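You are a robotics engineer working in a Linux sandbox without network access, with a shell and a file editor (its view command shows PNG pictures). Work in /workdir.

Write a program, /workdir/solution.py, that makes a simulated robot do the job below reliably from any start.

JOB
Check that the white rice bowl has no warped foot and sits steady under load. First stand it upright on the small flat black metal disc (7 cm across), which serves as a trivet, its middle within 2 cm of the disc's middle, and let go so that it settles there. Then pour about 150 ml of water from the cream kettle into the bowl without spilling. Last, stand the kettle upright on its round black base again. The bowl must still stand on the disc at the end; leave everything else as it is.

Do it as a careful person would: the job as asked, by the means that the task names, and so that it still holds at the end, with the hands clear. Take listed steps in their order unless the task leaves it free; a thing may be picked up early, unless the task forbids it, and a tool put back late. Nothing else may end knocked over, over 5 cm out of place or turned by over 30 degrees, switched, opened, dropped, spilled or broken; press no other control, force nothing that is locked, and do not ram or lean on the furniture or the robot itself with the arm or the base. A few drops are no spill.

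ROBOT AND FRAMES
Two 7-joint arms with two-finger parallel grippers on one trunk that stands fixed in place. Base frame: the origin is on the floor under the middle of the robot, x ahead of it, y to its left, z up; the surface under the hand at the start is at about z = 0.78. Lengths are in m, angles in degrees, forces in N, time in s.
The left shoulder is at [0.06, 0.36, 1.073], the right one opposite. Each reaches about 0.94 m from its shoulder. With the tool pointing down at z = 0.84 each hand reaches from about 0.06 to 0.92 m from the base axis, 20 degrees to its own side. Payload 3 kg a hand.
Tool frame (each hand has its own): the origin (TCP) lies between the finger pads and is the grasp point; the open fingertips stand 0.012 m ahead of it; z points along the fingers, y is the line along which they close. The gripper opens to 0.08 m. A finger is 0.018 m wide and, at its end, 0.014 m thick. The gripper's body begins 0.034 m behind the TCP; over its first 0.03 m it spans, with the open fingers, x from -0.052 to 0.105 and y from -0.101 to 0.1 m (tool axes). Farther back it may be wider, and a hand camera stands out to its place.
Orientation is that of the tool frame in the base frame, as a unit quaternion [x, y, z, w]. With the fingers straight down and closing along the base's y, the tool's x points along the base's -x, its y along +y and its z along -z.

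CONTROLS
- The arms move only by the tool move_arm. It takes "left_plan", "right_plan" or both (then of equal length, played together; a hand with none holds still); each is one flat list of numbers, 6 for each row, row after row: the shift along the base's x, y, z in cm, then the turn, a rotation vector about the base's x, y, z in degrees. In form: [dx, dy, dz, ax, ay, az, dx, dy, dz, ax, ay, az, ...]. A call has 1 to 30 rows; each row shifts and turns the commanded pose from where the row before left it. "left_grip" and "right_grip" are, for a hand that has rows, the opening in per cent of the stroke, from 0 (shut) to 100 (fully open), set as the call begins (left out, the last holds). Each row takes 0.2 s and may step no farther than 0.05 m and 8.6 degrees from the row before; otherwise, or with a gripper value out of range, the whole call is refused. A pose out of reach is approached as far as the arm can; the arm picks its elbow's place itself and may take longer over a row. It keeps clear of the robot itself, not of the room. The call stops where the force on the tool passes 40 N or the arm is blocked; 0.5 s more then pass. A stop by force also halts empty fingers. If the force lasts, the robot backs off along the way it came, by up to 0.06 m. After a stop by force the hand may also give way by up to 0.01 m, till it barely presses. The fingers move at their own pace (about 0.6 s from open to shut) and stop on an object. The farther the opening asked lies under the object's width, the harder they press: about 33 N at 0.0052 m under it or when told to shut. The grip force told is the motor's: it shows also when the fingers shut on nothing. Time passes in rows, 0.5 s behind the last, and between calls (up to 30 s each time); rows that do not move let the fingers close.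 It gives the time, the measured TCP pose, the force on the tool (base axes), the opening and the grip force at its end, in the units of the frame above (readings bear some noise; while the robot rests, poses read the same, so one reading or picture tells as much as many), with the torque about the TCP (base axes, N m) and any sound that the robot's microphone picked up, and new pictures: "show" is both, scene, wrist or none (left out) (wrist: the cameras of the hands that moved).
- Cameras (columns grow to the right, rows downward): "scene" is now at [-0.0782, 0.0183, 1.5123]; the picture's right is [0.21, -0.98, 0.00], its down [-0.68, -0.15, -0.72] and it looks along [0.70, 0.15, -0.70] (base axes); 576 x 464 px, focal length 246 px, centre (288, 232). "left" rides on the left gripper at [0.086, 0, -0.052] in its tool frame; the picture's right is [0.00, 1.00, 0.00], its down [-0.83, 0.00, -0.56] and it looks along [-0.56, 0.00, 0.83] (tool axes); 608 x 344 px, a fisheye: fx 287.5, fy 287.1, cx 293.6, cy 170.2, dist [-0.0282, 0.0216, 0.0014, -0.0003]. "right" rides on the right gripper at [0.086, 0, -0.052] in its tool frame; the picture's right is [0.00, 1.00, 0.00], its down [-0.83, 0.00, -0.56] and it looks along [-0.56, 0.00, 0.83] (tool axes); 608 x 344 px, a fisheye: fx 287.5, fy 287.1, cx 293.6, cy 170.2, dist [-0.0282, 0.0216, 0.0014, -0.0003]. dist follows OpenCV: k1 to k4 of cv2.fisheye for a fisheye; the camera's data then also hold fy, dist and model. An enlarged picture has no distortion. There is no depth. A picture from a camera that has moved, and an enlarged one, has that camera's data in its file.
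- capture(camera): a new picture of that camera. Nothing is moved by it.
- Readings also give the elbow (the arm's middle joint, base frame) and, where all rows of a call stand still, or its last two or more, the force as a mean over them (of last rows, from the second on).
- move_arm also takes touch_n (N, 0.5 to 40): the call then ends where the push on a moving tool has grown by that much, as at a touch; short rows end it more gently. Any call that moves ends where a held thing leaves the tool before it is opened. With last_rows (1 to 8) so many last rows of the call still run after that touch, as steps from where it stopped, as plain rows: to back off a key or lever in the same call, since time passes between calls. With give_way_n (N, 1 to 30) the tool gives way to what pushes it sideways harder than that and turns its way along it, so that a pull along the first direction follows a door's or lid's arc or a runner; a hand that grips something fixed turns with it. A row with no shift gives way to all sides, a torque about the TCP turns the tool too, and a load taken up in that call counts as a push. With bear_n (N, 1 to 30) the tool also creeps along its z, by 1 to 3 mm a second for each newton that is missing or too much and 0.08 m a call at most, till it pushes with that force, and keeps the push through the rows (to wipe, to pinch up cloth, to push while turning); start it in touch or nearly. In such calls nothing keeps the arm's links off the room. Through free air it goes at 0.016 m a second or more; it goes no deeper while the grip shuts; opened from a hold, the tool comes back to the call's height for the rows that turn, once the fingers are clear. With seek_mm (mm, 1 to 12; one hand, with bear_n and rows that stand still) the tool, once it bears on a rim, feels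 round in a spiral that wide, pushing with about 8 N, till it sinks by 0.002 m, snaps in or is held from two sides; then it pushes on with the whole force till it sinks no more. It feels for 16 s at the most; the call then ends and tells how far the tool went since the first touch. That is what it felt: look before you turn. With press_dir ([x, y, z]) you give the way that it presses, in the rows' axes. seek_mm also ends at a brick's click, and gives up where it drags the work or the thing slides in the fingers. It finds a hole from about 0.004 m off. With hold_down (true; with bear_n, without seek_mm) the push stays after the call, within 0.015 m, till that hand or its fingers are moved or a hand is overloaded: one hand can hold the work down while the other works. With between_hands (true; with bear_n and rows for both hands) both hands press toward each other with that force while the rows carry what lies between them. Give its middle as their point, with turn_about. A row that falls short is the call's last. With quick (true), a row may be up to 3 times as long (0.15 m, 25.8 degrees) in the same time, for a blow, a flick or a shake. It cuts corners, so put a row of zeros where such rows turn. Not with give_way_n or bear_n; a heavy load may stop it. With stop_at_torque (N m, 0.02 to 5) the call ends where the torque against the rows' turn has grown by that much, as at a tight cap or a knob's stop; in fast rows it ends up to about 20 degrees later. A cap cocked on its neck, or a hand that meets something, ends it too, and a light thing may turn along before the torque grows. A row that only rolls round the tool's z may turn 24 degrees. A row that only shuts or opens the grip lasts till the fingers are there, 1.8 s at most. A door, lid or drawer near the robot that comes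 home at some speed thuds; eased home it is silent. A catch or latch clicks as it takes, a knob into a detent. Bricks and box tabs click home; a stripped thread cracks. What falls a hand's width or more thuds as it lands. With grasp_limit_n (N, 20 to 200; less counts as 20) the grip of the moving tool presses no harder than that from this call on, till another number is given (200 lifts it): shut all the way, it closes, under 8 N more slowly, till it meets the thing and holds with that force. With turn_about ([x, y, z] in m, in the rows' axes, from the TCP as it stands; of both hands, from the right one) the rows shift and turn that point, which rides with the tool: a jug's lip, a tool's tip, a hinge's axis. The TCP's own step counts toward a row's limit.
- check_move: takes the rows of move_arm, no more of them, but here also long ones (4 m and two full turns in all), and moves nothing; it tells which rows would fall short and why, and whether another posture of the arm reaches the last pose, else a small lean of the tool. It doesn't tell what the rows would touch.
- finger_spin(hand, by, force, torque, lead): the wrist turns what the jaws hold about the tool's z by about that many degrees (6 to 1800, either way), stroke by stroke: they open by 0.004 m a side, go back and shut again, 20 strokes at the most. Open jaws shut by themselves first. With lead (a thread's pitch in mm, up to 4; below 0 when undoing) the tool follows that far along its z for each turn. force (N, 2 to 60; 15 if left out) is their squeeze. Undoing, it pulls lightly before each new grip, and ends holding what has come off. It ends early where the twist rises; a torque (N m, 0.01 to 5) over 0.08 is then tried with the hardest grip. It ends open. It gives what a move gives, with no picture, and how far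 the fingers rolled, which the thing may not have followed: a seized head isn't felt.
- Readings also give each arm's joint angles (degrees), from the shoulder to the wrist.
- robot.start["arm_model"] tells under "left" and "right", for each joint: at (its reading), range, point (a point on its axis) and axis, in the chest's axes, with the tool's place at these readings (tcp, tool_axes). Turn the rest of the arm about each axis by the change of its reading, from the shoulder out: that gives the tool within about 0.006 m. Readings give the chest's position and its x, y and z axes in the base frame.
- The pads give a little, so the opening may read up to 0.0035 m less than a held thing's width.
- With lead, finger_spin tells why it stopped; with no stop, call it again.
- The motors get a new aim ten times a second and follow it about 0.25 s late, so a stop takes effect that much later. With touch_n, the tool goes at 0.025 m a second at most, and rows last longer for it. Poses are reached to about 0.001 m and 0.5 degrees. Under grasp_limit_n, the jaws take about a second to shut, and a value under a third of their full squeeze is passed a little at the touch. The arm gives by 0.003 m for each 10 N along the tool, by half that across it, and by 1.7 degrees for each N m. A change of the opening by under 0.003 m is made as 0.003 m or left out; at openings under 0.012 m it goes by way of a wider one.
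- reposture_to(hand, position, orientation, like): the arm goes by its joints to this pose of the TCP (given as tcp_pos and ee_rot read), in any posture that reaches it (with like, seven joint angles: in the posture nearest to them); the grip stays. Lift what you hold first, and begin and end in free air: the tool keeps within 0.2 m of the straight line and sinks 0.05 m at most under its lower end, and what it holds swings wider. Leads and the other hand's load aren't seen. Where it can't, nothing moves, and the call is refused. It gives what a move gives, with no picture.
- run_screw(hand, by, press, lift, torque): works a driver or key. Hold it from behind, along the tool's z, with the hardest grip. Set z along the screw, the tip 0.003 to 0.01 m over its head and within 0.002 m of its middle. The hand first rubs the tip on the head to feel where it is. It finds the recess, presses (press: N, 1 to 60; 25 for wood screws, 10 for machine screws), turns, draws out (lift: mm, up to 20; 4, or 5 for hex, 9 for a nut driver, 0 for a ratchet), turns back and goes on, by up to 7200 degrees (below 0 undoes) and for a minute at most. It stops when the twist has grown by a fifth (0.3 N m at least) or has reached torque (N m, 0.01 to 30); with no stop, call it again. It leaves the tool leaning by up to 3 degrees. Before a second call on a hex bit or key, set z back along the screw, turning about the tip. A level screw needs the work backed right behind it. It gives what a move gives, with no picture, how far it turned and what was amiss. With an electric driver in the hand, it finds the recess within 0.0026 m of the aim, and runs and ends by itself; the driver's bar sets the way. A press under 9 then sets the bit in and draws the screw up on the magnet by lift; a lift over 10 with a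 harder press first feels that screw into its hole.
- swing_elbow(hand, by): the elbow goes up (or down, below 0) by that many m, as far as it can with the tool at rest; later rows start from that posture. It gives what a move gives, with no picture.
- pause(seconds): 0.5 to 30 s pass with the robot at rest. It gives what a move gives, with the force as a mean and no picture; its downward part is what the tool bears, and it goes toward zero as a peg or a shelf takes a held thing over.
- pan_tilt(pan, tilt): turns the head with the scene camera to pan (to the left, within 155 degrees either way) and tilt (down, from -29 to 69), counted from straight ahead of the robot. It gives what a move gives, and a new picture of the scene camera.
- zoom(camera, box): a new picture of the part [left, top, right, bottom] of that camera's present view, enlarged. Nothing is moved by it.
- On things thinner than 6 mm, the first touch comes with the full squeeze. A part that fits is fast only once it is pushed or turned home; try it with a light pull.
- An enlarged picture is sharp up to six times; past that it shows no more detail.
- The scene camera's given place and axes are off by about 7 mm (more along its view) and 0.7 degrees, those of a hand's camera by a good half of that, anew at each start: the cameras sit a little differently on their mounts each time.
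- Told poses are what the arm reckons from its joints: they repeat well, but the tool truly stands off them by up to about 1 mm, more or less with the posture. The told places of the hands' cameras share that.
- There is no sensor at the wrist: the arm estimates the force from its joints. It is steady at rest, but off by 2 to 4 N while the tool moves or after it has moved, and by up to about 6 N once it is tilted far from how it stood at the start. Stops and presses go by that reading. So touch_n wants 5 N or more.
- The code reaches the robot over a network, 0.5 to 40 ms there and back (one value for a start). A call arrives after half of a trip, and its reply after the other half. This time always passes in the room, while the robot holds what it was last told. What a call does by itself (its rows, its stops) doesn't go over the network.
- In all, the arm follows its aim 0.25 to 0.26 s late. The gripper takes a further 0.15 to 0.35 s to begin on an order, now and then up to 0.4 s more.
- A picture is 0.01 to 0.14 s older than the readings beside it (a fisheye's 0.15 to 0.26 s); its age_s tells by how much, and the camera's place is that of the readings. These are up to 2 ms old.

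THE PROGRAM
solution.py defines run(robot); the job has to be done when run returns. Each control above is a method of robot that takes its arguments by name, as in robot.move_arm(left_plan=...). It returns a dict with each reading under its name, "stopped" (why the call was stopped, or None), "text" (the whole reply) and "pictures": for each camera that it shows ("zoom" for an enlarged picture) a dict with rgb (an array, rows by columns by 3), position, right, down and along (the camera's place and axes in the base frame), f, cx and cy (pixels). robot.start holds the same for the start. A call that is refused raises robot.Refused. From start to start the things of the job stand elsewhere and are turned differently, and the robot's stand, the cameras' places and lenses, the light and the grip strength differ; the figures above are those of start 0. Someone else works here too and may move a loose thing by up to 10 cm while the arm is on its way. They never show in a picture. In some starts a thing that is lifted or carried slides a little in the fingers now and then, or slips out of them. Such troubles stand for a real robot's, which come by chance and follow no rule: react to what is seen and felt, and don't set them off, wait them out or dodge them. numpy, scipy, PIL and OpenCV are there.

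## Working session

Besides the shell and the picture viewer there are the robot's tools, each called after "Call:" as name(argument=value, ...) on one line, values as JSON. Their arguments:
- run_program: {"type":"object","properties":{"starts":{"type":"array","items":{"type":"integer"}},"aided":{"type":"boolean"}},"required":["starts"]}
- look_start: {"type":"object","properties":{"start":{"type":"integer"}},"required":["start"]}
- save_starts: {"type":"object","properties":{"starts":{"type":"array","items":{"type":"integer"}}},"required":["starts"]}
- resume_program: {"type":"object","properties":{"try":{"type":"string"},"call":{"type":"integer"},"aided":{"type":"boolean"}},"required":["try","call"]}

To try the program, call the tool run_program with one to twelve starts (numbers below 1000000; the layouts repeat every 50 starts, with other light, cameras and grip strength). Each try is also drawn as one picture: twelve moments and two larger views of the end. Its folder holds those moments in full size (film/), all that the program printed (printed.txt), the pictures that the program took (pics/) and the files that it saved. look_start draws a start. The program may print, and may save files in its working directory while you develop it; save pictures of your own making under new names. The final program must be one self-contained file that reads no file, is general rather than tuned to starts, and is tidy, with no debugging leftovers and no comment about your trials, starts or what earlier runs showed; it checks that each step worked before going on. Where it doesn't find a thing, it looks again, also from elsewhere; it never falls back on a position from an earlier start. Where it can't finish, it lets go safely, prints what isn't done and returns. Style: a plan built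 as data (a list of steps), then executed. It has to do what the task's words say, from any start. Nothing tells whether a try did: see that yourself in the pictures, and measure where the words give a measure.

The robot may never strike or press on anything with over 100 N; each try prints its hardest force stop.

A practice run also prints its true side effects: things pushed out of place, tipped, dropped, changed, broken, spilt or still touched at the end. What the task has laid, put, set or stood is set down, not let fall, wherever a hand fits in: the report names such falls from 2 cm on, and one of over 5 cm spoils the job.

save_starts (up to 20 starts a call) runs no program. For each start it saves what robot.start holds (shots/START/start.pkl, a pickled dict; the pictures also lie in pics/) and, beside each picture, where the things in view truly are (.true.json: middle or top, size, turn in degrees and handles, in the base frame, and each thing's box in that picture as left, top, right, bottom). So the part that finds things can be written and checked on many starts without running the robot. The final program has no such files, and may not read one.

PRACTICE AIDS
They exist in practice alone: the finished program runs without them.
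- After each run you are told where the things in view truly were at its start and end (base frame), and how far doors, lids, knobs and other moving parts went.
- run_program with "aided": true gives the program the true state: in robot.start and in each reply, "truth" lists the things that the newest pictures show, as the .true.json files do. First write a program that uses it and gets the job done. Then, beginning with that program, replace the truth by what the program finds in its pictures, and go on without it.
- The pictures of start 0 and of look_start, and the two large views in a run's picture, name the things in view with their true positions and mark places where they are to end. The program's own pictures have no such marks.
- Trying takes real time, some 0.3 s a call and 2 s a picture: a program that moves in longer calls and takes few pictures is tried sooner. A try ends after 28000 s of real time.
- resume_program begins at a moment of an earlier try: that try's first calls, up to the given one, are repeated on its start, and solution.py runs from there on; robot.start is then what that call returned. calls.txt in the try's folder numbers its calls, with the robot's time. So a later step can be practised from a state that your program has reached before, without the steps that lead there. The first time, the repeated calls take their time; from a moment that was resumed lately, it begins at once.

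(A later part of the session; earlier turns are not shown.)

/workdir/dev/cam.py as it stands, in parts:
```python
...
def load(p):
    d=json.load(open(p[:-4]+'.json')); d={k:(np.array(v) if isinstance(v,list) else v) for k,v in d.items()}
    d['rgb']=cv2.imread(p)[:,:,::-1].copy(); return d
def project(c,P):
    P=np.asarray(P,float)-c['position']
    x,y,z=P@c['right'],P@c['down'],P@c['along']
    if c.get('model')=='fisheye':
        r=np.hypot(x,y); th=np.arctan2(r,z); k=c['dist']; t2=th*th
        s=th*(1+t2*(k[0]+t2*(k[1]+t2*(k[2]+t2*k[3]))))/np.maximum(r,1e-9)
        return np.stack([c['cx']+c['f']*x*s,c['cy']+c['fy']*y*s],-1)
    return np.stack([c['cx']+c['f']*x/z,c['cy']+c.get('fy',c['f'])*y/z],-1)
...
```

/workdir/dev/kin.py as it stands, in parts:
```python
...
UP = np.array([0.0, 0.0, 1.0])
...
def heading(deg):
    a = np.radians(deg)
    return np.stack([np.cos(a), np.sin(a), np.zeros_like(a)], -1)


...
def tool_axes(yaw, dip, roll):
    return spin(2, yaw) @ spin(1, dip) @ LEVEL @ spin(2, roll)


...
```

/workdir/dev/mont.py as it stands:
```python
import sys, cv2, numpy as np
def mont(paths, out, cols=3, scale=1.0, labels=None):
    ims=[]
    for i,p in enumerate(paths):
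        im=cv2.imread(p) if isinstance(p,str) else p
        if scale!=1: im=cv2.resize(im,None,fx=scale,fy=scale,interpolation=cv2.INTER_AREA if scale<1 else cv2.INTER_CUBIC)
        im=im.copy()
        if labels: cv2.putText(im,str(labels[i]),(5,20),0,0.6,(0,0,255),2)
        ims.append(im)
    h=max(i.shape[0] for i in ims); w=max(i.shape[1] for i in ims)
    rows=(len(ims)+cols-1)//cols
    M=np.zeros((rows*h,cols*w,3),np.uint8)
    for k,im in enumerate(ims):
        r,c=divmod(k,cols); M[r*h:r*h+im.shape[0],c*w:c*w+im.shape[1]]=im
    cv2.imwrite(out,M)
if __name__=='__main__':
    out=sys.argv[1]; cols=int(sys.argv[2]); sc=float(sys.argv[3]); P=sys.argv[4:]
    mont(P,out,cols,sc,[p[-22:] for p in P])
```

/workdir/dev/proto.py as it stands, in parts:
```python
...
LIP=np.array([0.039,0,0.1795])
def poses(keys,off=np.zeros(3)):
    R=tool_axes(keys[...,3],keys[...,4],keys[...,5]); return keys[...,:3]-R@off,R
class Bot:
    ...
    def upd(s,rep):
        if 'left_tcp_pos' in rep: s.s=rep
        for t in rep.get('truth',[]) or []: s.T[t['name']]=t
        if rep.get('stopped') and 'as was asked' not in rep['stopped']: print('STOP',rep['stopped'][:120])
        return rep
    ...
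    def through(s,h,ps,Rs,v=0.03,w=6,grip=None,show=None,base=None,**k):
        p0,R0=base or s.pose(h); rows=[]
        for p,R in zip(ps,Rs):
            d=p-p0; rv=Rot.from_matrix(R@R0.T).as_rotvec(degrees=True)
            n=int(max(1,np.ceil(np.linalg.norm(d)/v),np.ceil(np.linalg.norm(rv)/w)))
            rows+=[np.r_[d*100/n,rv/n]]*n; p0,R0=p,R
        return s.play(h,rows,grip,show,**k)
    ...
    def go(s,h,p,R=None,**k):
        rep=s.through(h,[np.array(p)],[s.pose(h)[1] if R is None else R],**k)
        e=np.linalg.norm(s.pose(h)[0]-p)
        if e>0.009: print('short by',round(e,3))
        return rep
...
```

Call:
run_program(starts=[3], aided=true)

```text
start 3: the program ran to its end; ended at 184 s after 120 calls; force stops 0; side effects: none; picture: runs/010_start3/film.png
truly, at the start (base frame, m): rice bowl middle [0.621, 0.127, 0.812], turned 157.0 degrees; burner cap middle [0.481, 0.113, 0.788], turned -179.0 degrees; kettle middle [0.79, -0.097, 0.894], turned -90.0 degrees; kettle lid middle [0.791, -0.069, 0.995], turned to -0.0 degrees (shut 0.0, open 82.0); microwave power dial middle [0.59, 0.547, 0.974], turned to 180.0 degrees (shut 0.0, open 180.0); kettle switch middle [0.693, -0.121, 0.818], turned to -0.0 degrees (shut 0.0, open 14.0); sponge middle [0.53, -0.3, 0.795]; microwave timer dial middle [0.59, 0.547, 0.877], turned to -0.0 degrees (shut 0.0, open 300.0); mug middle [0.713, 0.418, 0.828], turned -80.0 degrees; urn lid middle [0.691, -0.56, 1.187], turned -90.0 degrees; urn tap lever middle [0.535, -0.56, 0.953], turned to 0.0 degrees (shut 0.0, open 60.0); kettle base middle [0.79, -0.066, 0.791], turned -90.0 degrees; urn heat dial middle [0.582, -0.5, 0.831], turned to 180.0 degrees (shut 180.0,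 open 0.0); mug middle [0.846, 0.293, 0.828], turned -103.0 degrees
truly, at the end (base frame, m): rice bowl middle [0.483, 0.113, 0.828], turned 167.0 degrees; burner cap middle [0.481, 0.113, 0.788], turned -179.0 degrees; kettle middle [0.79, -0.097, 0.894], turned -90.0 degrees; kettle lid middle [0.791, -0.069, 0.995], turned to -0.0 degrees (shut 0.0, open 82.0); kettle switch middle [0.693, -0.121, 0.818], turned to -0.0 degrees (shut 0.0, open 14.0); sponge middle [0.53, -0.3, 0.795]; kettle base middle [0.79, -0.066, 0.791], turned -90.0 degrees; mug middle [0.713, 0.418, 0.828], turned -80.0 degrees
truly, parts that move: kettle lid turns from 0 (shut) to 82 (open) degrees: -0 at the start, -0 to -0 on the way, -0 at the end; microwave power dial turns from 0 (shut) to 180 (open) degrees: 180 at the start, 180 to 180 on the way, 180 at the end; kettle switch turns from 0 (shut) to 14 (open) degrees: -0 at the start, -0 to -0 on the way, -0 at the end; microwave timer dial turns from 0 (shut) to 300 (open) degrees: -0 at the start, -0 to -0 on the way, -0 at the end; urn tap lever turns from 0 (shut) to 60 (open) degrees: 0 at the start, 0 to 0 on the way, 0 at the end; urn heat dial turns from 180 (shut) to 0 (open) degrees: 180 at the start, 180 to 180 on the way, 180 at the end; lunch box lid turns from 0 (shut) to 105 (open) degrees: -0 at the start, -0 to -0 on the way, -0 at the end
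(np.float64(0.03503467154258933), 'left', array([ 0.635,  0.147, -0.212,  2.402, -0.392,  0.298, -0.782]), array([[  0.562,   0.127,   0.929,   0.   ,  70.   , -90.   ],
       [  0.562,   0.127,   0.829,   0.   ,  70.   , -90.   ],
       [  0.562,   0.127,   0.899,   0.   ,  70.   , -90.   ],
       [  0.422,   0.113,   0.896,   0.   ,  70.   , -90.   ],
       [  0.422,   0.113,   0.846,   0.   ,  70.   , -90.   ],
       [  0.422,   0.113,   0.946,   0.   ,  70.   , -90.   ]]))
repost [ 36.   8. -12. 138. -22.  17. -45.] [25.8, -2.8, 0.1, 134.3, -16.4, 31.7, -51.6]
[[-37.  31.  72. 139. 126.  24.   5.]
 [-22.  17.  57. 141. 124.  35.  16.]
 [ -7.  12.  42. 142. 124.  39.  20.]] [ 0.45  -0.001  0.913]
repost [-37.  31.  72. 139. 126.  24.   5.] [-54.2, 42.5, 97.3, 136.0, 126.1, 3.0, 4.2]
(0, 0) held 1 rel [ 0.059  0.002 -0.017] down [ -1.  -1. 829.] 1 [0.796, 0.862] 159.0 free [ -2.  -2. 828.] 3 [0.793, 0.864] 159.0
(5, 0) held 1 rel [ 0.059  0.003 -0.018] down [  5.   0. 829.] 1 [0.795, 0.862] 163.0 free [  7.  -1. 828.] 3 [0.793, 0.863] 163.0
(-5, 0) held 2 rel [ 0.057  0.003 -0.016] down [ -4.   0. 829.] 2 [0.794, 0.863] 166.0 free [ -6.  -1. 828.] 3 [0.792, 0.864] 166.0
(0, 5) held 1 rel [ 0.059  0.001 -0.018] down [  0.   5. 829.] 2 [0.794, 0.863] 168.0 free [  0.  10. 828.] 5 [0.789, 0.867] 168.0
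(0, -5) held 5 rel [ 0.059 -0.001 -0.017] down [  0.  -5. 829.] 4 [0.791, 0.867] 166.0 free [  1.  -9. 828.] 2 [0.794, 0.863] 166.0
(10, 0) held 2 rel [ 0.058  0.002 -0.015] down [ 10.  -1. 829.] 2 [0.795, 0.863] 168.0 free [ 12.   0. 828.] 3 [0.793, 0.863] 168.0
(-10, 0) held 1 rel [ 0.057 -0.001 -0.015] down [ -9.   0. 829.] 1 [0.796, 0.861] 168.0 free [-11.  -1. 828.] 3 [0.792, 0.864] 168.0
(0, 10) held 2 rel [ 0.059  0.    -0.018] down [  1.  10. 829.] 2 [0.794, 0.863] 168.0 free [  0.  20. 827.] 7 [0.785, 0.869] 168.0
(15, 0) held 6 rel [ 0.059 -0.001 -0.017] down [ 15.   0. 829.] 6 [0.789, 0.869] 166.0 free [ 18.  -4. 828.] 3 [0.793, 0.862] 165.0
(0, 0) held 1 rel [ 0.057  0.002 -0.016] down [  1.   0. 829.] 1 [0.796, 0.861] 167.0 free [  2.   0. 828.] 3 [0.794, 0.863] 167.0
```

```bash
cd /workdir && ls runs/010_start3/pics | grep -v json | head -12; R=runs/010_start3/pics; python3 dev/mont.py /tmp/m.png 2 1.0 $(ls $R/*zoom*.png | head -2)
```

```text
000_left.png
000_right.png
000_scene.png
009_left.png
014_right.png
015_zoom.png
016_zoom.png
021_left.png
026_left.png
031_left.png
034_left.png
040_left.png
```

View /tmp/m.png

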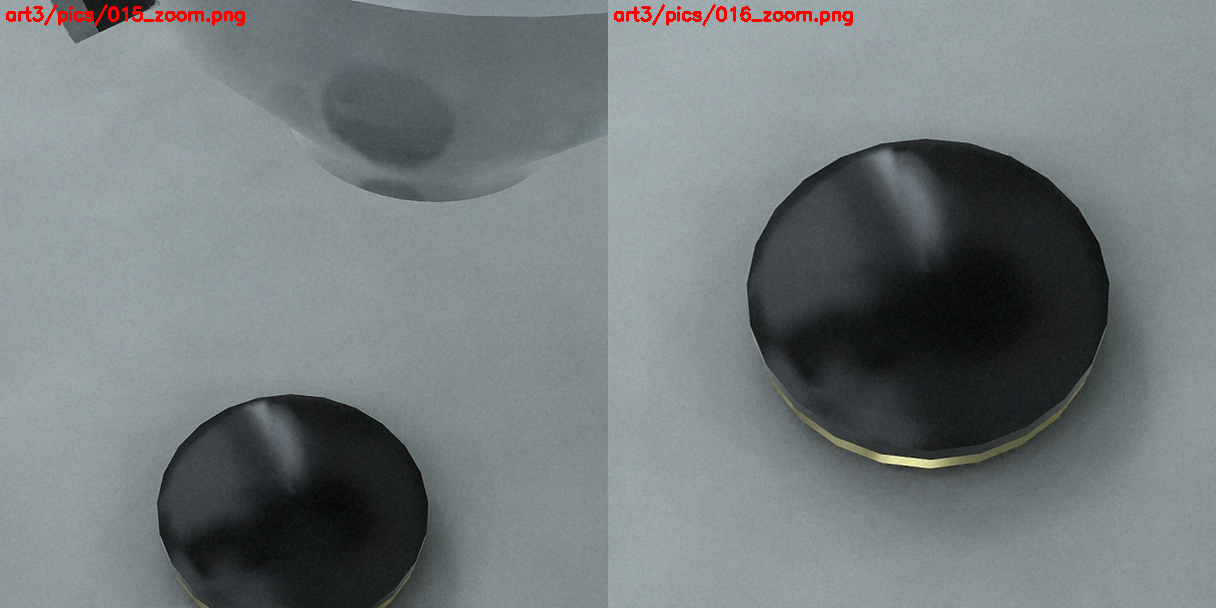

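```bash
cd /workdir && cat > dev/e8.py <<'EOF'
import pickle,sys
sys.path.insert(0,'/workdir/dev')
from cam import project
def zoom_at(robot,cam,pic,P,half):
    uv=project(pic,P); h=half*pic['f']/np.linalg.norm(P-pic['position'])
    return robot.zoom(camera=cam,box=[int(uv[0]-h),int(uv[1]-h),int(uv[0]+h),int(uv[1]+h)])
def run(robot):
    if 'arm_model' not in robot.start:
        robot.start['arm_model']=pickle.load(open('/workdir/shots/3/start.pkl','rb'))['arm_model']
    b=Bot(robot); h='right'
    B=np.array([0.483,0.117,0.83])
    R=tool_axes(-90,80,180); R=tool_axes(-80,100,180)
    view=R@np.array([-0.56,0,0.83]); p=B+0.02*UP-view*0.42-R@np.array([0.086,0,-0.052])
    rep=b.go('left',p,R,show='wrist'); pic={k:(np.array(v) if isinstance(v,list) else v) for k,v in rep['pictures']['left'].items()}
    py=70; P=np.array([B[0],B[1],0.915])-0.02*heading(py)
    for dip in [50,54,58,60,62,64,66,68,70,72,74]:
        P[2]=max(0.90,0.93-0.0015*(dip-50))
        b.through(h,*poses(np.array([[*P,py,dip,0]]),LIP),w=0.7,v=0.01)
        zoom_at(robot,'left',pic,B+0.03*UP,0.1)
        rep=b.upd(robot.pause(seconds=2))
        z=b.upd(zoom_at(robot,'left',pic,B+0.03*UP,0.1))
        print(dip,rep['right_ft_force'],rep['right_wrist_torque'],b.T['kettle']['tilt'],b.T['kettle']['foot_top_z'],b.T['kettle lid']['now'],{k:v for k,v in b.T['rice bowl'].items() if k not in('name','size','box','yaw')},rep.get('sound',''))
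    print(rep['text'],list(b.T))
EOF
cat dev/kin.py dev/proto.py dev/e6.py dev/e8.py > solution.py
```

```text
(no output)
```

Call:
resume_program(try="009_start3", call=37, aided=true)

```text
start 3: the program ran to its end; ended at 133 s after 45 calls; force stops 0; side effects: kettle tipped; kettle is still touched; picture: runs/011_start3/film.png
truly, at the start (base frame, m): rice bowl middle [0.621, 0.127, 0.812], turned 157.0 degrees; burner cap middle [0.481, 0.113, 0.788], turned -179.0 degrees; kettle middle [0.79, -0.097, 0.894], turned -90.0 degrees; kettle lid middle [0.791, -0.069, 0.995], turned to -0.0 degrees (shut 0.0, open 82.0); microwave power dial middle [0.59, 0.547, 0.974], turned to 180.0 degrees (shut 0.0, open 180.0); kettle switch middle [0.693, -0.121, 0.818], turned to -0.0 degrees (shut 0.0, open 14.0); sponge middle [0.53, -0.3, 0.795]; microwave timer dial middle [0.59, 0.547, 0.877], turned to -0.0 degrees (shut 0.0, open 300.0); mug middle [0.713, 0.418, 0.828], turned -80.0 degrees; urn lid middle [0.691, -0.56, 1.187], turned -90.0 degrees; urn tap lever middle [0.535, -0.56, 0.953], turned to 0.0 degrees (shut 0.0, open 60.0); kettle base middle [0.79, -0.066, 0.791], turned -90.0 degrees; urn heat dial middle [0.582, -0.5, 0.831], turned to 180.0 degrees (shut 180.0, open 0.0); mug middle [0.846, 0.293, 0.828], turned -103.0 degrees
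truly, at the end (base frame, m): rice bowl middle [0.483, 0.117, 0.828], turned 159.0 degrees; burner cap middle [0.481, 0.113, 0.788], turned -179.0 degrees; kettle middle [0.441, -0.001, 0.977], turned -110.0 degrees; kettle base top [0.79, -0.066, 0.797], turned 0.0 degrees; kettle lid middle [0.477, 0.096, 0.989], turned to -0.0 degrees (shut 0.0, open 82.0); kettle switch middle [0.323, -0.043, 0.971], turned to -0.0 degrees (shut 0.0, open 14.0); microwave power dial middle [0.59, 0.547, 0.974], turned to 180.0 degrees (shut 0.0, open 180.0); sponge middle [0.53, -0.3, 0.795]; kettle base middle [0.79, -0.066, 0.791], turned -90.0 degrees
truly, parts that move: kettle lid turns from 0 (shut) to 82 (open) degrees: -0 at the start, -0 to 0.3 on the way, -0 at the end; microwave power dial turns from 0 (shut) to 180 (open) degrees: 180 at the start, 180 to 180 on the way, 180 at the end; kettle switch turns from 0 (shut) to 14 (open) degrees: -0 at the start, -0 to -0 on the way, -0 at the end; microwave timer dial turns from 0 (shut) to 300 (open) degrees: -0 at the start, -0 to -0 on the way, -0 at the end; urn tap lever turns from 0 (shut) to 60 (open) degrees: 0 at the start, 0 to 0 on the way, 0 at the end; urn heat dial turns from 180 (shut) to 0 (open) degrees: 180 at the start, 180 to 180 on the way, 180 at the end; lunch box lid turns from 0 (shut) to 105 (open) degrees: -0 at the start, -0 to -0 on the way, -0 at the end
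.5] [-0.16, -0.1, -0.07] 49 [0.809, 1.103] -0.0 {'centre': [0.483, 0.117, 0.828], 'tilt': 5, 'foot_top_z': [0.789, 0.867]} 
54 [0.2, -0.8, -14.2] [-0.04, -0.32, -0.04] 52 [0.811, 1.105] -0.0 {'centre': [0.483, 0.117, 0.828], 'tilt': 5, 'foot_top_z': [0.789, 0.867]} 
58 [-0.1, -0.9, -14.0] [-0.05, -0.23, -0.08] 54 [0.816, 1.109] -0.0 {'centre': [0.483, 0.117, 0.828], 'tilt': 5, 'foot_top_z': [0.789, 0.867]} 
60 [-0.3, -0.6, -14.2] [0.05, -0.22, -0.03] 56 [0.818, 1.11] -0.0 {'centre': [0.483, 0.117, 0.828], 'tilt': 5, 'foot_top_z': [0.789, 0.867]} 
62 [-0.5, -0.7, -13.1] [0.0, -0.35, -0.08] 57 [0.819, 1.11] -0.0 {'centre': [0.483, 0.117, 0.828], 'tilt': 5, 'foot_top_z': [0.789, 0.867]} 
64 [-1.2, -0.2, -13.6] [0.12, -0.37, -0.03] 58 [0.821, 1.111] -0.0 {'centre': [0.483, 0.117, 0.828], 'tilt': 5, 'foot_top_z': [0.789, 0.867]} 
66 [0.3, -1.4, -14.1] [0.3, -0.25, -0.05] 60 [0.823, 1.112] -0.0 {'centre': [0.483, 0.117, 0.828], 'tilt': 5, 'foot_top_z': [0.789, 0.867]} 
68 [-1.5, -1.3, -14.4] [0.23, -0.42, -0.2] 62 [0.825, 1.112] -0.0 {'centre': [0.483, 0.117, 0.828], 'tilt': 5, 'foot_top_z': [0.789, 0.867]} 
70 [-0.9, -1.4, -14.8] [0.22, -0.34, -0.1] 64 [0.827, 1.111] -0.0 {'centre': [0.483, 0.117, 0.828], 'tilt': 5, 'foot_top_z': [0.789, 0.867]} 
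72 [-1.1, 0.0, -13.3] [0.18, -0.47, -0.18] 66 [0.833, 1.113] -0.0 {'centre': [0.483, 0.117, 0.828], 'tilt': 5, 'foot_top_z': [0.789, 0.867]} 
74 [-1.3, 1.2, -12.8] [0.23, -0.41, -0.23] 68 [0.839, 1.115] -0.0 {'centre': [0.483, 0.117, 0.828], 'tilt': 5, 'foot_top_z': [0.789, 0.867]} 
t: 133.3
left_tcp_pos: [0.4663, 0.2105, 1.1675]
left_ee_rot: [0.638, 0.765, 0.054, -0.069]
left_ft_force: [2.1, 0.8, 1.1]
left_mean force: [2.07, 0.77, 1.14]
left_wrist_torque: [-0.07, 0.26, 0.06]
left_opening: 0.0324
left_gripper_force: 0.0
left_joint angles: [37.6, -19.8, -11.9, 123.9, -12.0, 82.0, -50.7]
left_elbow: [0.0461, 0.3928, 1.3981]
right_tcp_pos: [0.4469, 0.0168, 1.0622]
right_ee_rot: [0.811, 0.569, 0.111, -0.081]
right_ft_force: [-1.3, 1.2, -12.8]
right_mean force: [-1.28, 1.2, -12.84]
right_wrist_torque: [0.23, -0.41, -0.23]
right_opening: 0.0
right_gripper_force: 34.0
right_joint angles: [128.1, -42.6, -77.4, 129.2, -46.0, 53.7, -175.3]
right_elbow: [0.247, -0.4681, 1.318]
chest position: [-0.0, -0.0001, 1.073]
chest axes: [[1.0, 0.0, -0.0002], [0.0, 1.0, 0.0], [0.0002, 0.0, 1.0]]
head pan, tilt: [-8.1, 40.6] ['rice bowl', 'burner cap', 'kettle', 'kettle base', 'kettle lid', 'kettle switch', 'microwave power dial', 'sponge']
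```

```bash
cd /workdir && R=runs/011_start3/pics; python3 dev/mont.py /tmp/m.png 3 0.66 $(ls $R/*zoom*.png | awk 'NR==2||NR==10||NR==16||NR==18||NR==21||NR==22')
```

```text
(no output)
```

View /tmp/m.png

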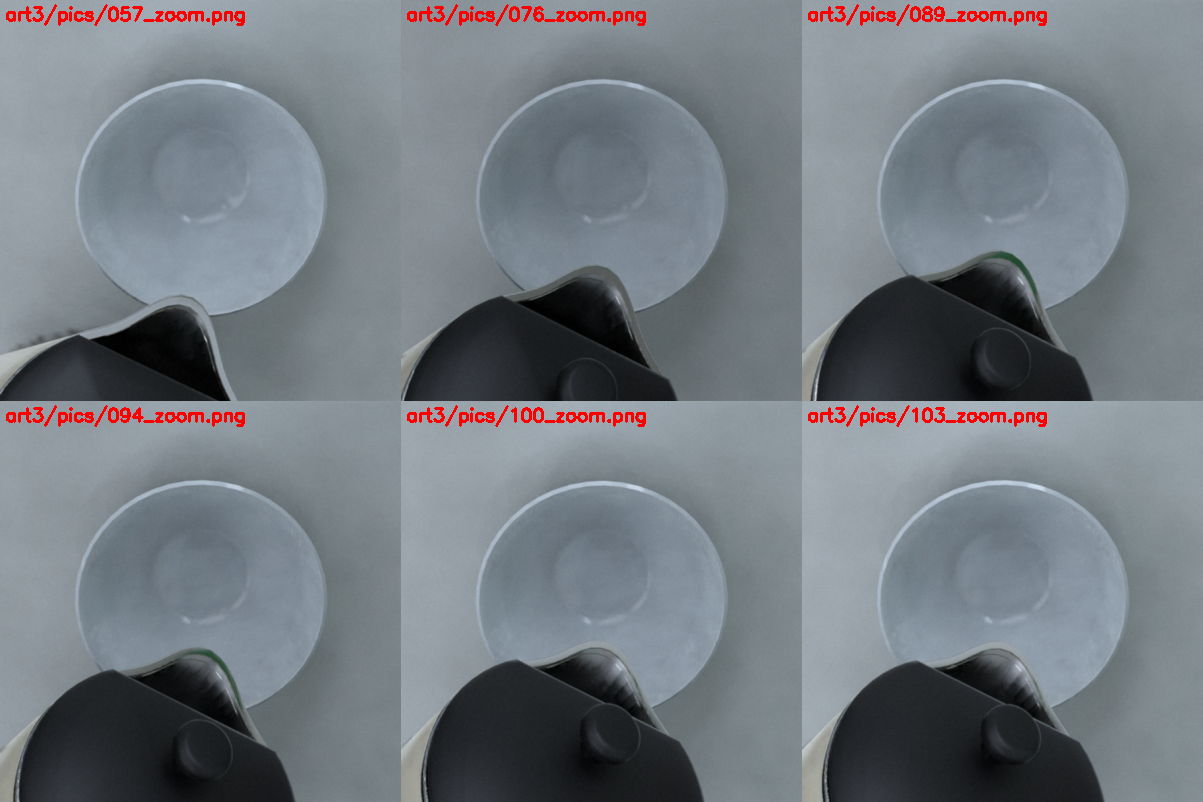

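```bash
cd /workdir && sed -i 's/for dip in \[50.*\]:/for dip in [76,78,80,82,83,84,85,86,87,88]:/; s/print(rep\[.text.\],list(b.T))/pass/; s/-0.02\*heading(py)/-0.025*heading(py)/; s/P\[2\]=max(0.90,/P[2]=max(0.89,/' dev/e8.py && cat dev/kin.py dev/proto.py dev/e6.py dev/e8.py > solution.py; tail -1 runs/011_start3/calls.txt
```

```text
82 133.3 s zoom
```

Call:
resume_program(try="011_start3", call=82, aided=true)

```text
start 3: the program ran to its end; ended at 172 s after 41 calls; force stops 0; side effects: kettle tipped; kettle is still touched; picture: runs/012_start3/film.png
truly, at the start (base frame, m): rice bowl middle [0.621, 0.127, 0.812], turned 157.0 degrees; burner cap middle [0.481, 0.113, 0.788], turned -179.0 degrees; kettle middle [0.79, -0.097, 0.894], turned -90.0 degrees; kettle lid middle [0.791, -0.069, 0.995], turned to -0.0 degrees (shut 0.0, open 82.0); microwave power dial middle [0.59, 0.547, 0.974], turned to 180.0 degrees (shut 0.0, open 180.0); kettle switch middle [0.693, -0.121, 0.818], turned to -0.0 degrees (shut 0.0, open 14.0); sponge middle [0.53, -0.3, 0.795]; microwave timer dial middle [0.59, 0.547, 0.877], turned to -0.0 degrees (shut 0.0, open 300.0); mug middle [0.713, 0.418, 0.828], turned -80.0 degrees; urn lid middle [0.691, -0.56, 1.187], turned -90.0 degrees; urn tap lever middle [0.535, -0.56, 0.953], turned to 0.0 degrees (shut 0.0, open 60.0); kettle base middle [0.79, -0.066, 0.791], turned -90.0 degrees; urn heat dial middle [0.582, -0.5, 0.831], turned to 180.0 degrees (shut 180.0, open 0.0); mug middle [0.846, 0.293, 0.828], turned -103.0 degrees
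truly, at the end (base frame, m): rice bowl middle [0.483, 0.117, 0.828], turned 159.0 degrees; burner cap middle [0.481, 0.113, 0.788], turned -179.0 degrees; kettle middle [0.447, 0.015, 0.989], turned -112.0 degrees; kettle base top [0.79, -0.066, 0.797], turned 0.0 degrees; kettle lid middle [0.483, 0.112, 0.977], turned to -0.0 degrees (shut 0.0, open 82.0); kettle switch middle [0.33, -0.026, 1.0], turned to -0.0 degrees (shut 0.0, open 14.0); microwave power dial middle [0.59, 0.547, 0.974], turned to 180.0 degrees (shut 0.0, open 180.0); kettle base middle [0.79, -0.066, 0.791], turned -90.0 degrees; sponge middle [0.53, -0.3, 0.795]
truly, parts that move: kettle lid turns from 0 (shut) to 82 (open) degrees: -0 at the start, -0 to -0 on the way, -0 at the end; microwave power dial turns from 0 (shut) to 180 (open) degrees: 180 at the start, 180 to 180 on the way, 180 at the end; kettle switch turns from 0 (shut) to 14 (open) degrees: -0 at the start, -0 to -0 on the way, -0 at the end; microwave timer dial turns from 0 (shut) to 300 (open) degrees: -0 at the start, -0 to -0 on the way, -0 at the end; urn tap lever turns from 0 (shut) to 60 (open) degrees: 0 at the start, 0 to 0 on the way, 0 at the end; urn heat dial turns from 180 (shut) to 0 (open) degrees: 180 at the start, 180 to 180 on the way, 180 at the end
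76 [0.1, 0.7, -13.6] [0.41, -0.23, -0.17] 70 [0.833, 1.108] -0.0 {'centre': [0.483, 0.117, 0.828], 'tilt': 5, 'foot_top_z': [0.789, 0.867]} 
78 [-0.9, 0.1, -14.5] [0.42, -0.5, -0.22] 72 [0.839, 1.11] -0.0 {'centre': [0.483, 0.117, 0.828], 'tilt': 5, 'foot_top_z': [0.789, 0.867]} 
80 [-0.2, -1.0, -15.2] [0.58, -0.32, -0.01] 73 [0.844, 1.11] -0.0 {'centre': [0.483, 0.117, 0.828], 'tilt': 5, 'foot_top_z': [0.789, 0.867]} 
82 [0.5, -1.1, -13.4] [0.41, -0.22, -0.02] 76 [0.85, 1.112] -0.0 {'centre': [0.483, 0.117, 0.828], 'tilt': 5, 'foot_top_z': [0.789, 0.867]} 
83 [0.6, -1.8, -13.1] [0.61, -0.32, -0.03] 76 [0.852, 1.112] -0.0 {'centre': [0.483, 0.117, 0.828], 'tilt': 5, 'foot_top_z': [0.789, 0.867]} 
84 [-0.8, -0.5, -13.2] [0.58, -0.26, -0.14] 78 [0.854, 1.112] -0.0 {'centre': [0.483, 0.117, 0.828], 'tilt': 5, 'foot_top_z': [0.789, 0.867]} 
85 [-0.2, -0.4, -13.2] [0.5, -0.41, 0.02] 78 [0.858, 1.113] -0.0 {'centre': [0.483, 0.117, 0.828], 'tilt': 5, 'foot_top_z': [0.789, 0.867]} 
86 [-0.9, 0.5, -13.7] [0.35, -0.54, -0.14] 79 [0.86, 1.112] -0.0 {'centre': [0.483, 0.117, 0.828], 'tilt': 5, 'foot_top_z': [0.789, 0.867]} 
87 [-0.9, 0.8, -13.4] [0.24, -0.38, -0.11] 80 [0.863, 1.113] -0.0 {'centre': [0.483, 0.117, 0.828], 'tilt': 5, 'foot_top_z': [0.789, 0.867]} 
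88 [-0.3, 1.5, -12.5] [0.14, -0.47, 0.02] 81 [0.865, 1.112] -0.0 {'centre': [0.483, 0.117, 0.828], 'tilt': 5, 'foot_top_z': [0.789, 0.867]}
```

```bash
cd /workdir && R=runs/012_start3/pics; ls $R/*zoom*.png | wc -l; python3 dev/mont.py /tmp/m.png 4 0.55 $(ls $R/*zoom*.png | tail -20 | awk 'NR%2==0||NR==17||NR==19')
```

```text
21
```

View /tmp/m.png

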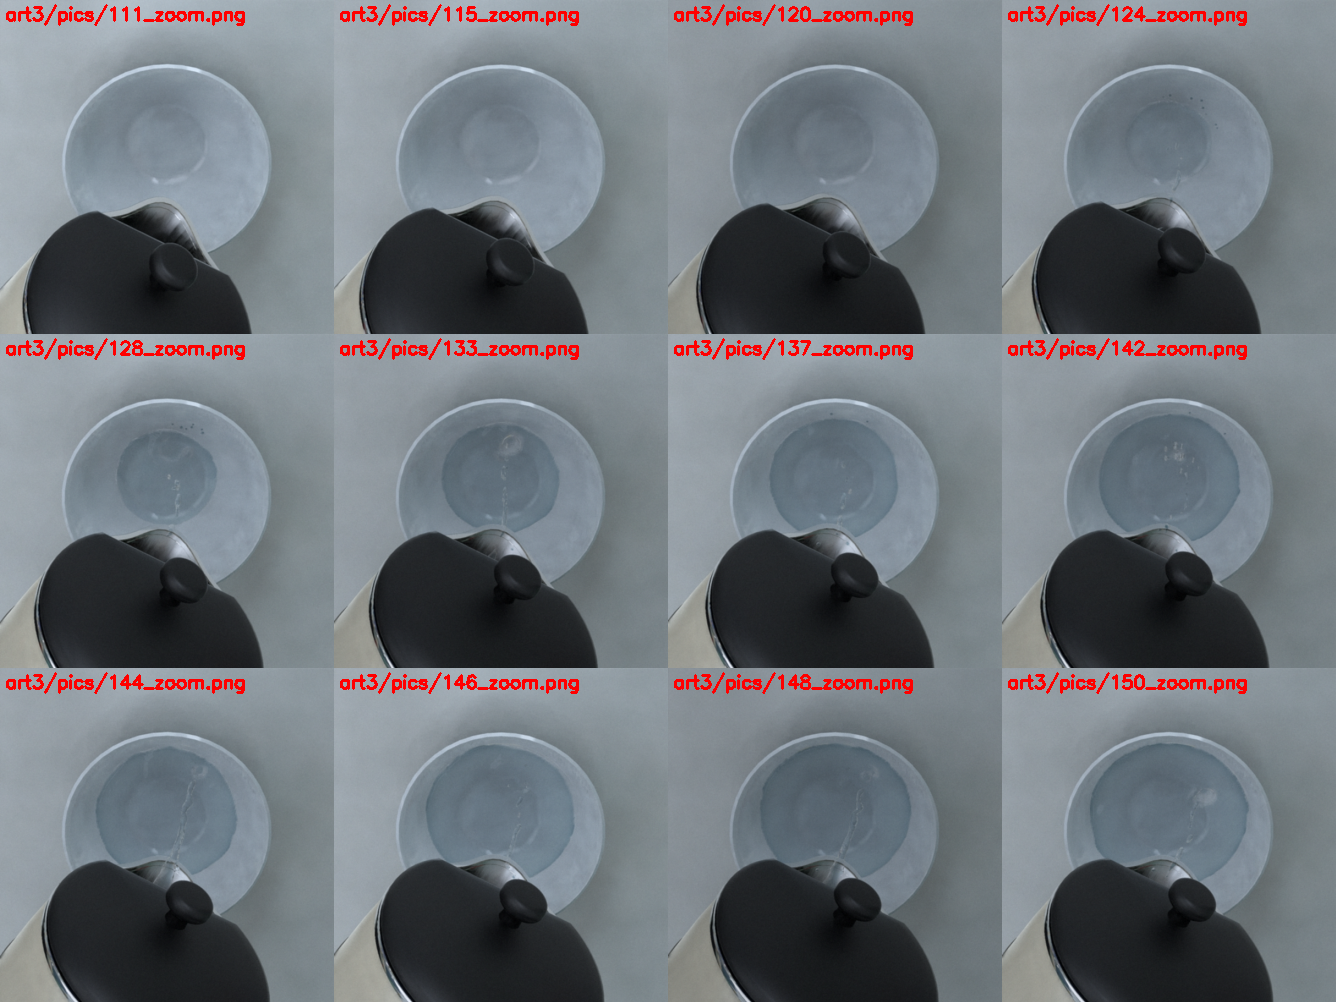

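View /workdir/runs/012_start3/film.png

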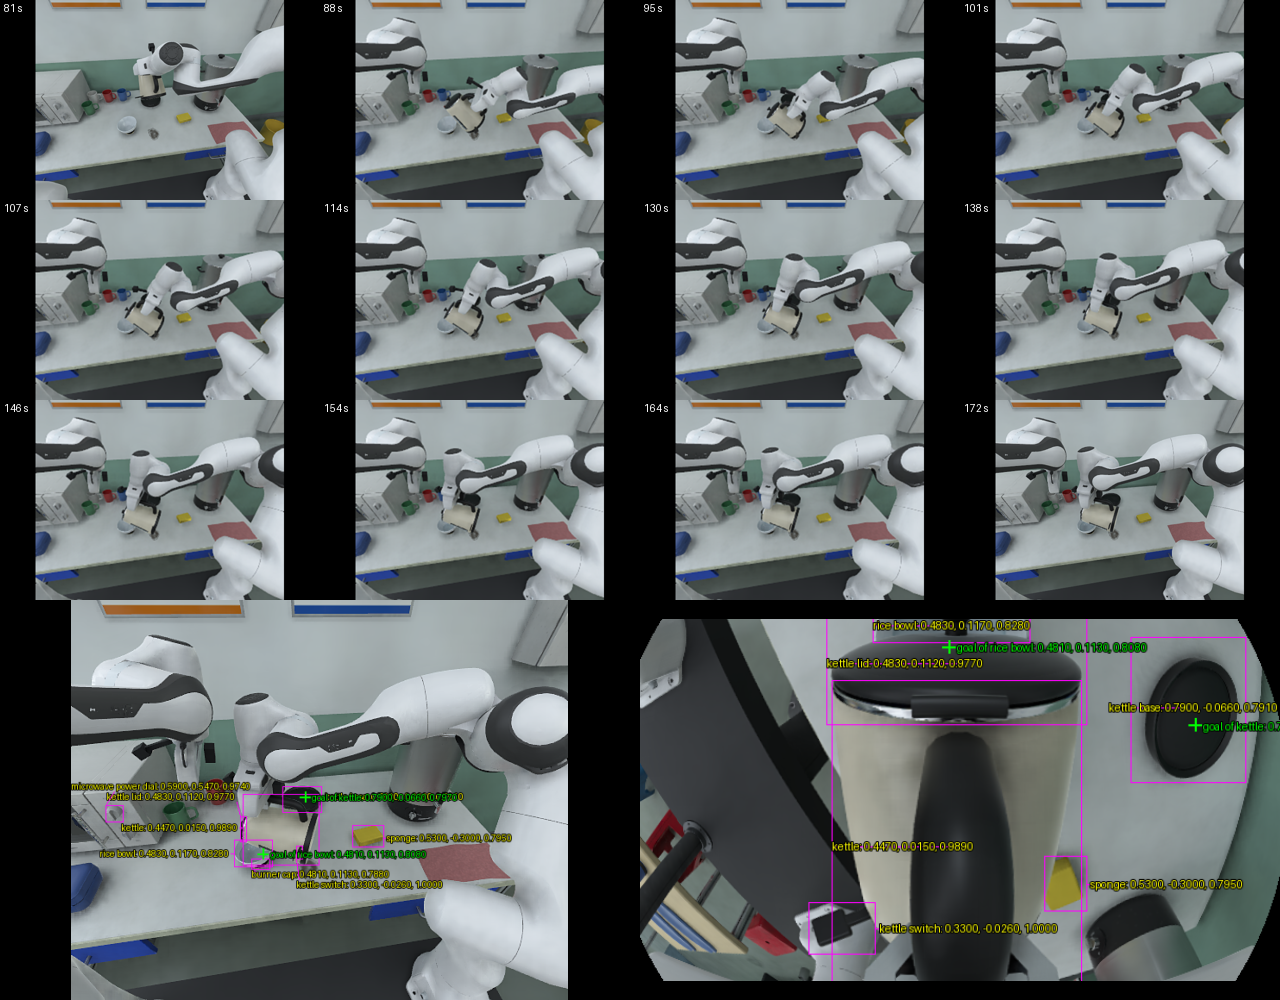

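View /workdir/runs/012_start3/pics/148_zoom.png

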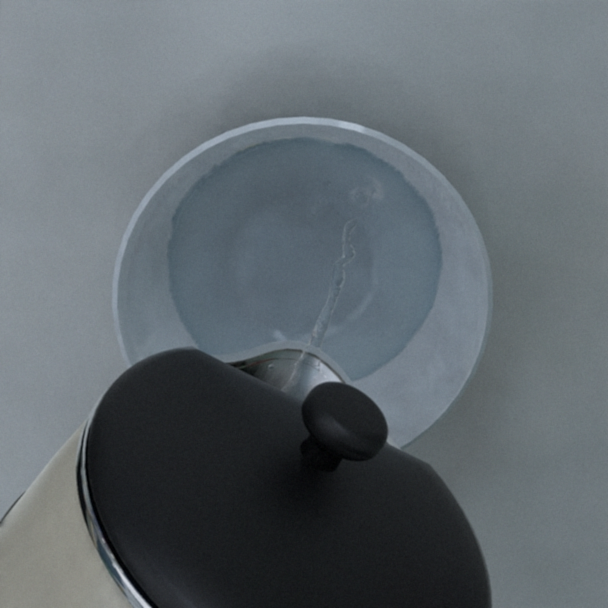

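```bash
cd /workdir && cat > /tmp/f.py <<'EOF'
import sys; sys.path.insert(0,'/workdir/dev')
from cam import *; from mont import mont
import pickle
from scipy.spatial.transform import Rotation as Rot
ims=[]
def show(p,tcp,q,op):
    c=load(p); R=Rot.from_quat(q).as_matrix(); im=cv2.resize(c['rgb'][230:,130:470,::-1],None,fx=3.5,fy=3.5,interpolation=cv2.INTER_CUBIC)
    im=np.clip(255*(im/255.)**0.7,0,255).astype(np.uint8)
    for s in(-1,1):
        for x in(-0.009,0.009):
            for y in (0,0.014):
                for z in (0.012,-0.008):
                    uv=(project(c,tcp+R@[x,s*(op/2+y),z])-[130,230]+0.5)*3.5-0.5
                    cv2.circle(im,tuple(int(round(v)) for v in uv),2,(0,0,255) if z>0 else (0,255,0),-1)
    return im
for s,h in[(1,'left'),(2,'right'),(5,'left')]:
    st=pickle.load(open(f'shots/{s}/start.pkl','rb'))
    ims.append(show(f'shots/{s}/pics/000_{h}.png',np.array(st[h+'_tcp_pos']),st[h+'_ee_rot'],st[h+'_opening']))
    print({k:v for k,v in st['pictures'][h].items() if k!='rgb'})
mont(ims,'/tmp/m.png',1)
EOF
python3 /tmp/f.py
```

```text
{'position': array([0.3026, 0.3358, 1.1983]), 'right': array([-3.e-04,  1.e+00, -9.e-04]), 'down': array([8.269e-01, 8.000e-04, 5.623e-01]), 'along': array([ 5.623e-01, -5.000e-04, -8.269e-01]), 'f': 287.5, 'cx': 293.6, 'cy': 170.2, 'fy': 287.1, 'dist': array([-0.0282,  0.0216,  0.0014, -0.0003]), 'model': 'fisheye', 'age_s': 0.221}
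{'position': array([ 0.4612, -0.1427,  1.2079]), 'right': array([-0.0018,  1.    , -0.001 ]), 'down': array([0.8263, 0.0021, 0.5633]), 'along': array([ 5.633e-01,  2.000e-04, -8.263e-01]), 'f': 287.5, 'cx': 293.6, 'cy': 170.2, 'fy': 287.1, 'dist': array([-0.0282,  0.0216,  0.0014, -0.0003]), 'model': 'fisheye', 'age_s': 0.169}
{'position': array([0.5351, 0.313 , 1.222 ]), 'right': array([ 1.e-03,  1.e+00, -5.e-04]), 'down': array([ 8.279e-01, -6.000e-04,  5.610e-01]), 'along': array([ 0.561 , -0.0009, -0.8279]), 'f': 287.5, 'cx': 293.6, 'cy': 170.2, 'fy': 287.1, 'dist': array([-0.0282,  0.0216,  0.0014, -0.0003]), 'model': 'fisheye', 'age_s': 0.173}
```

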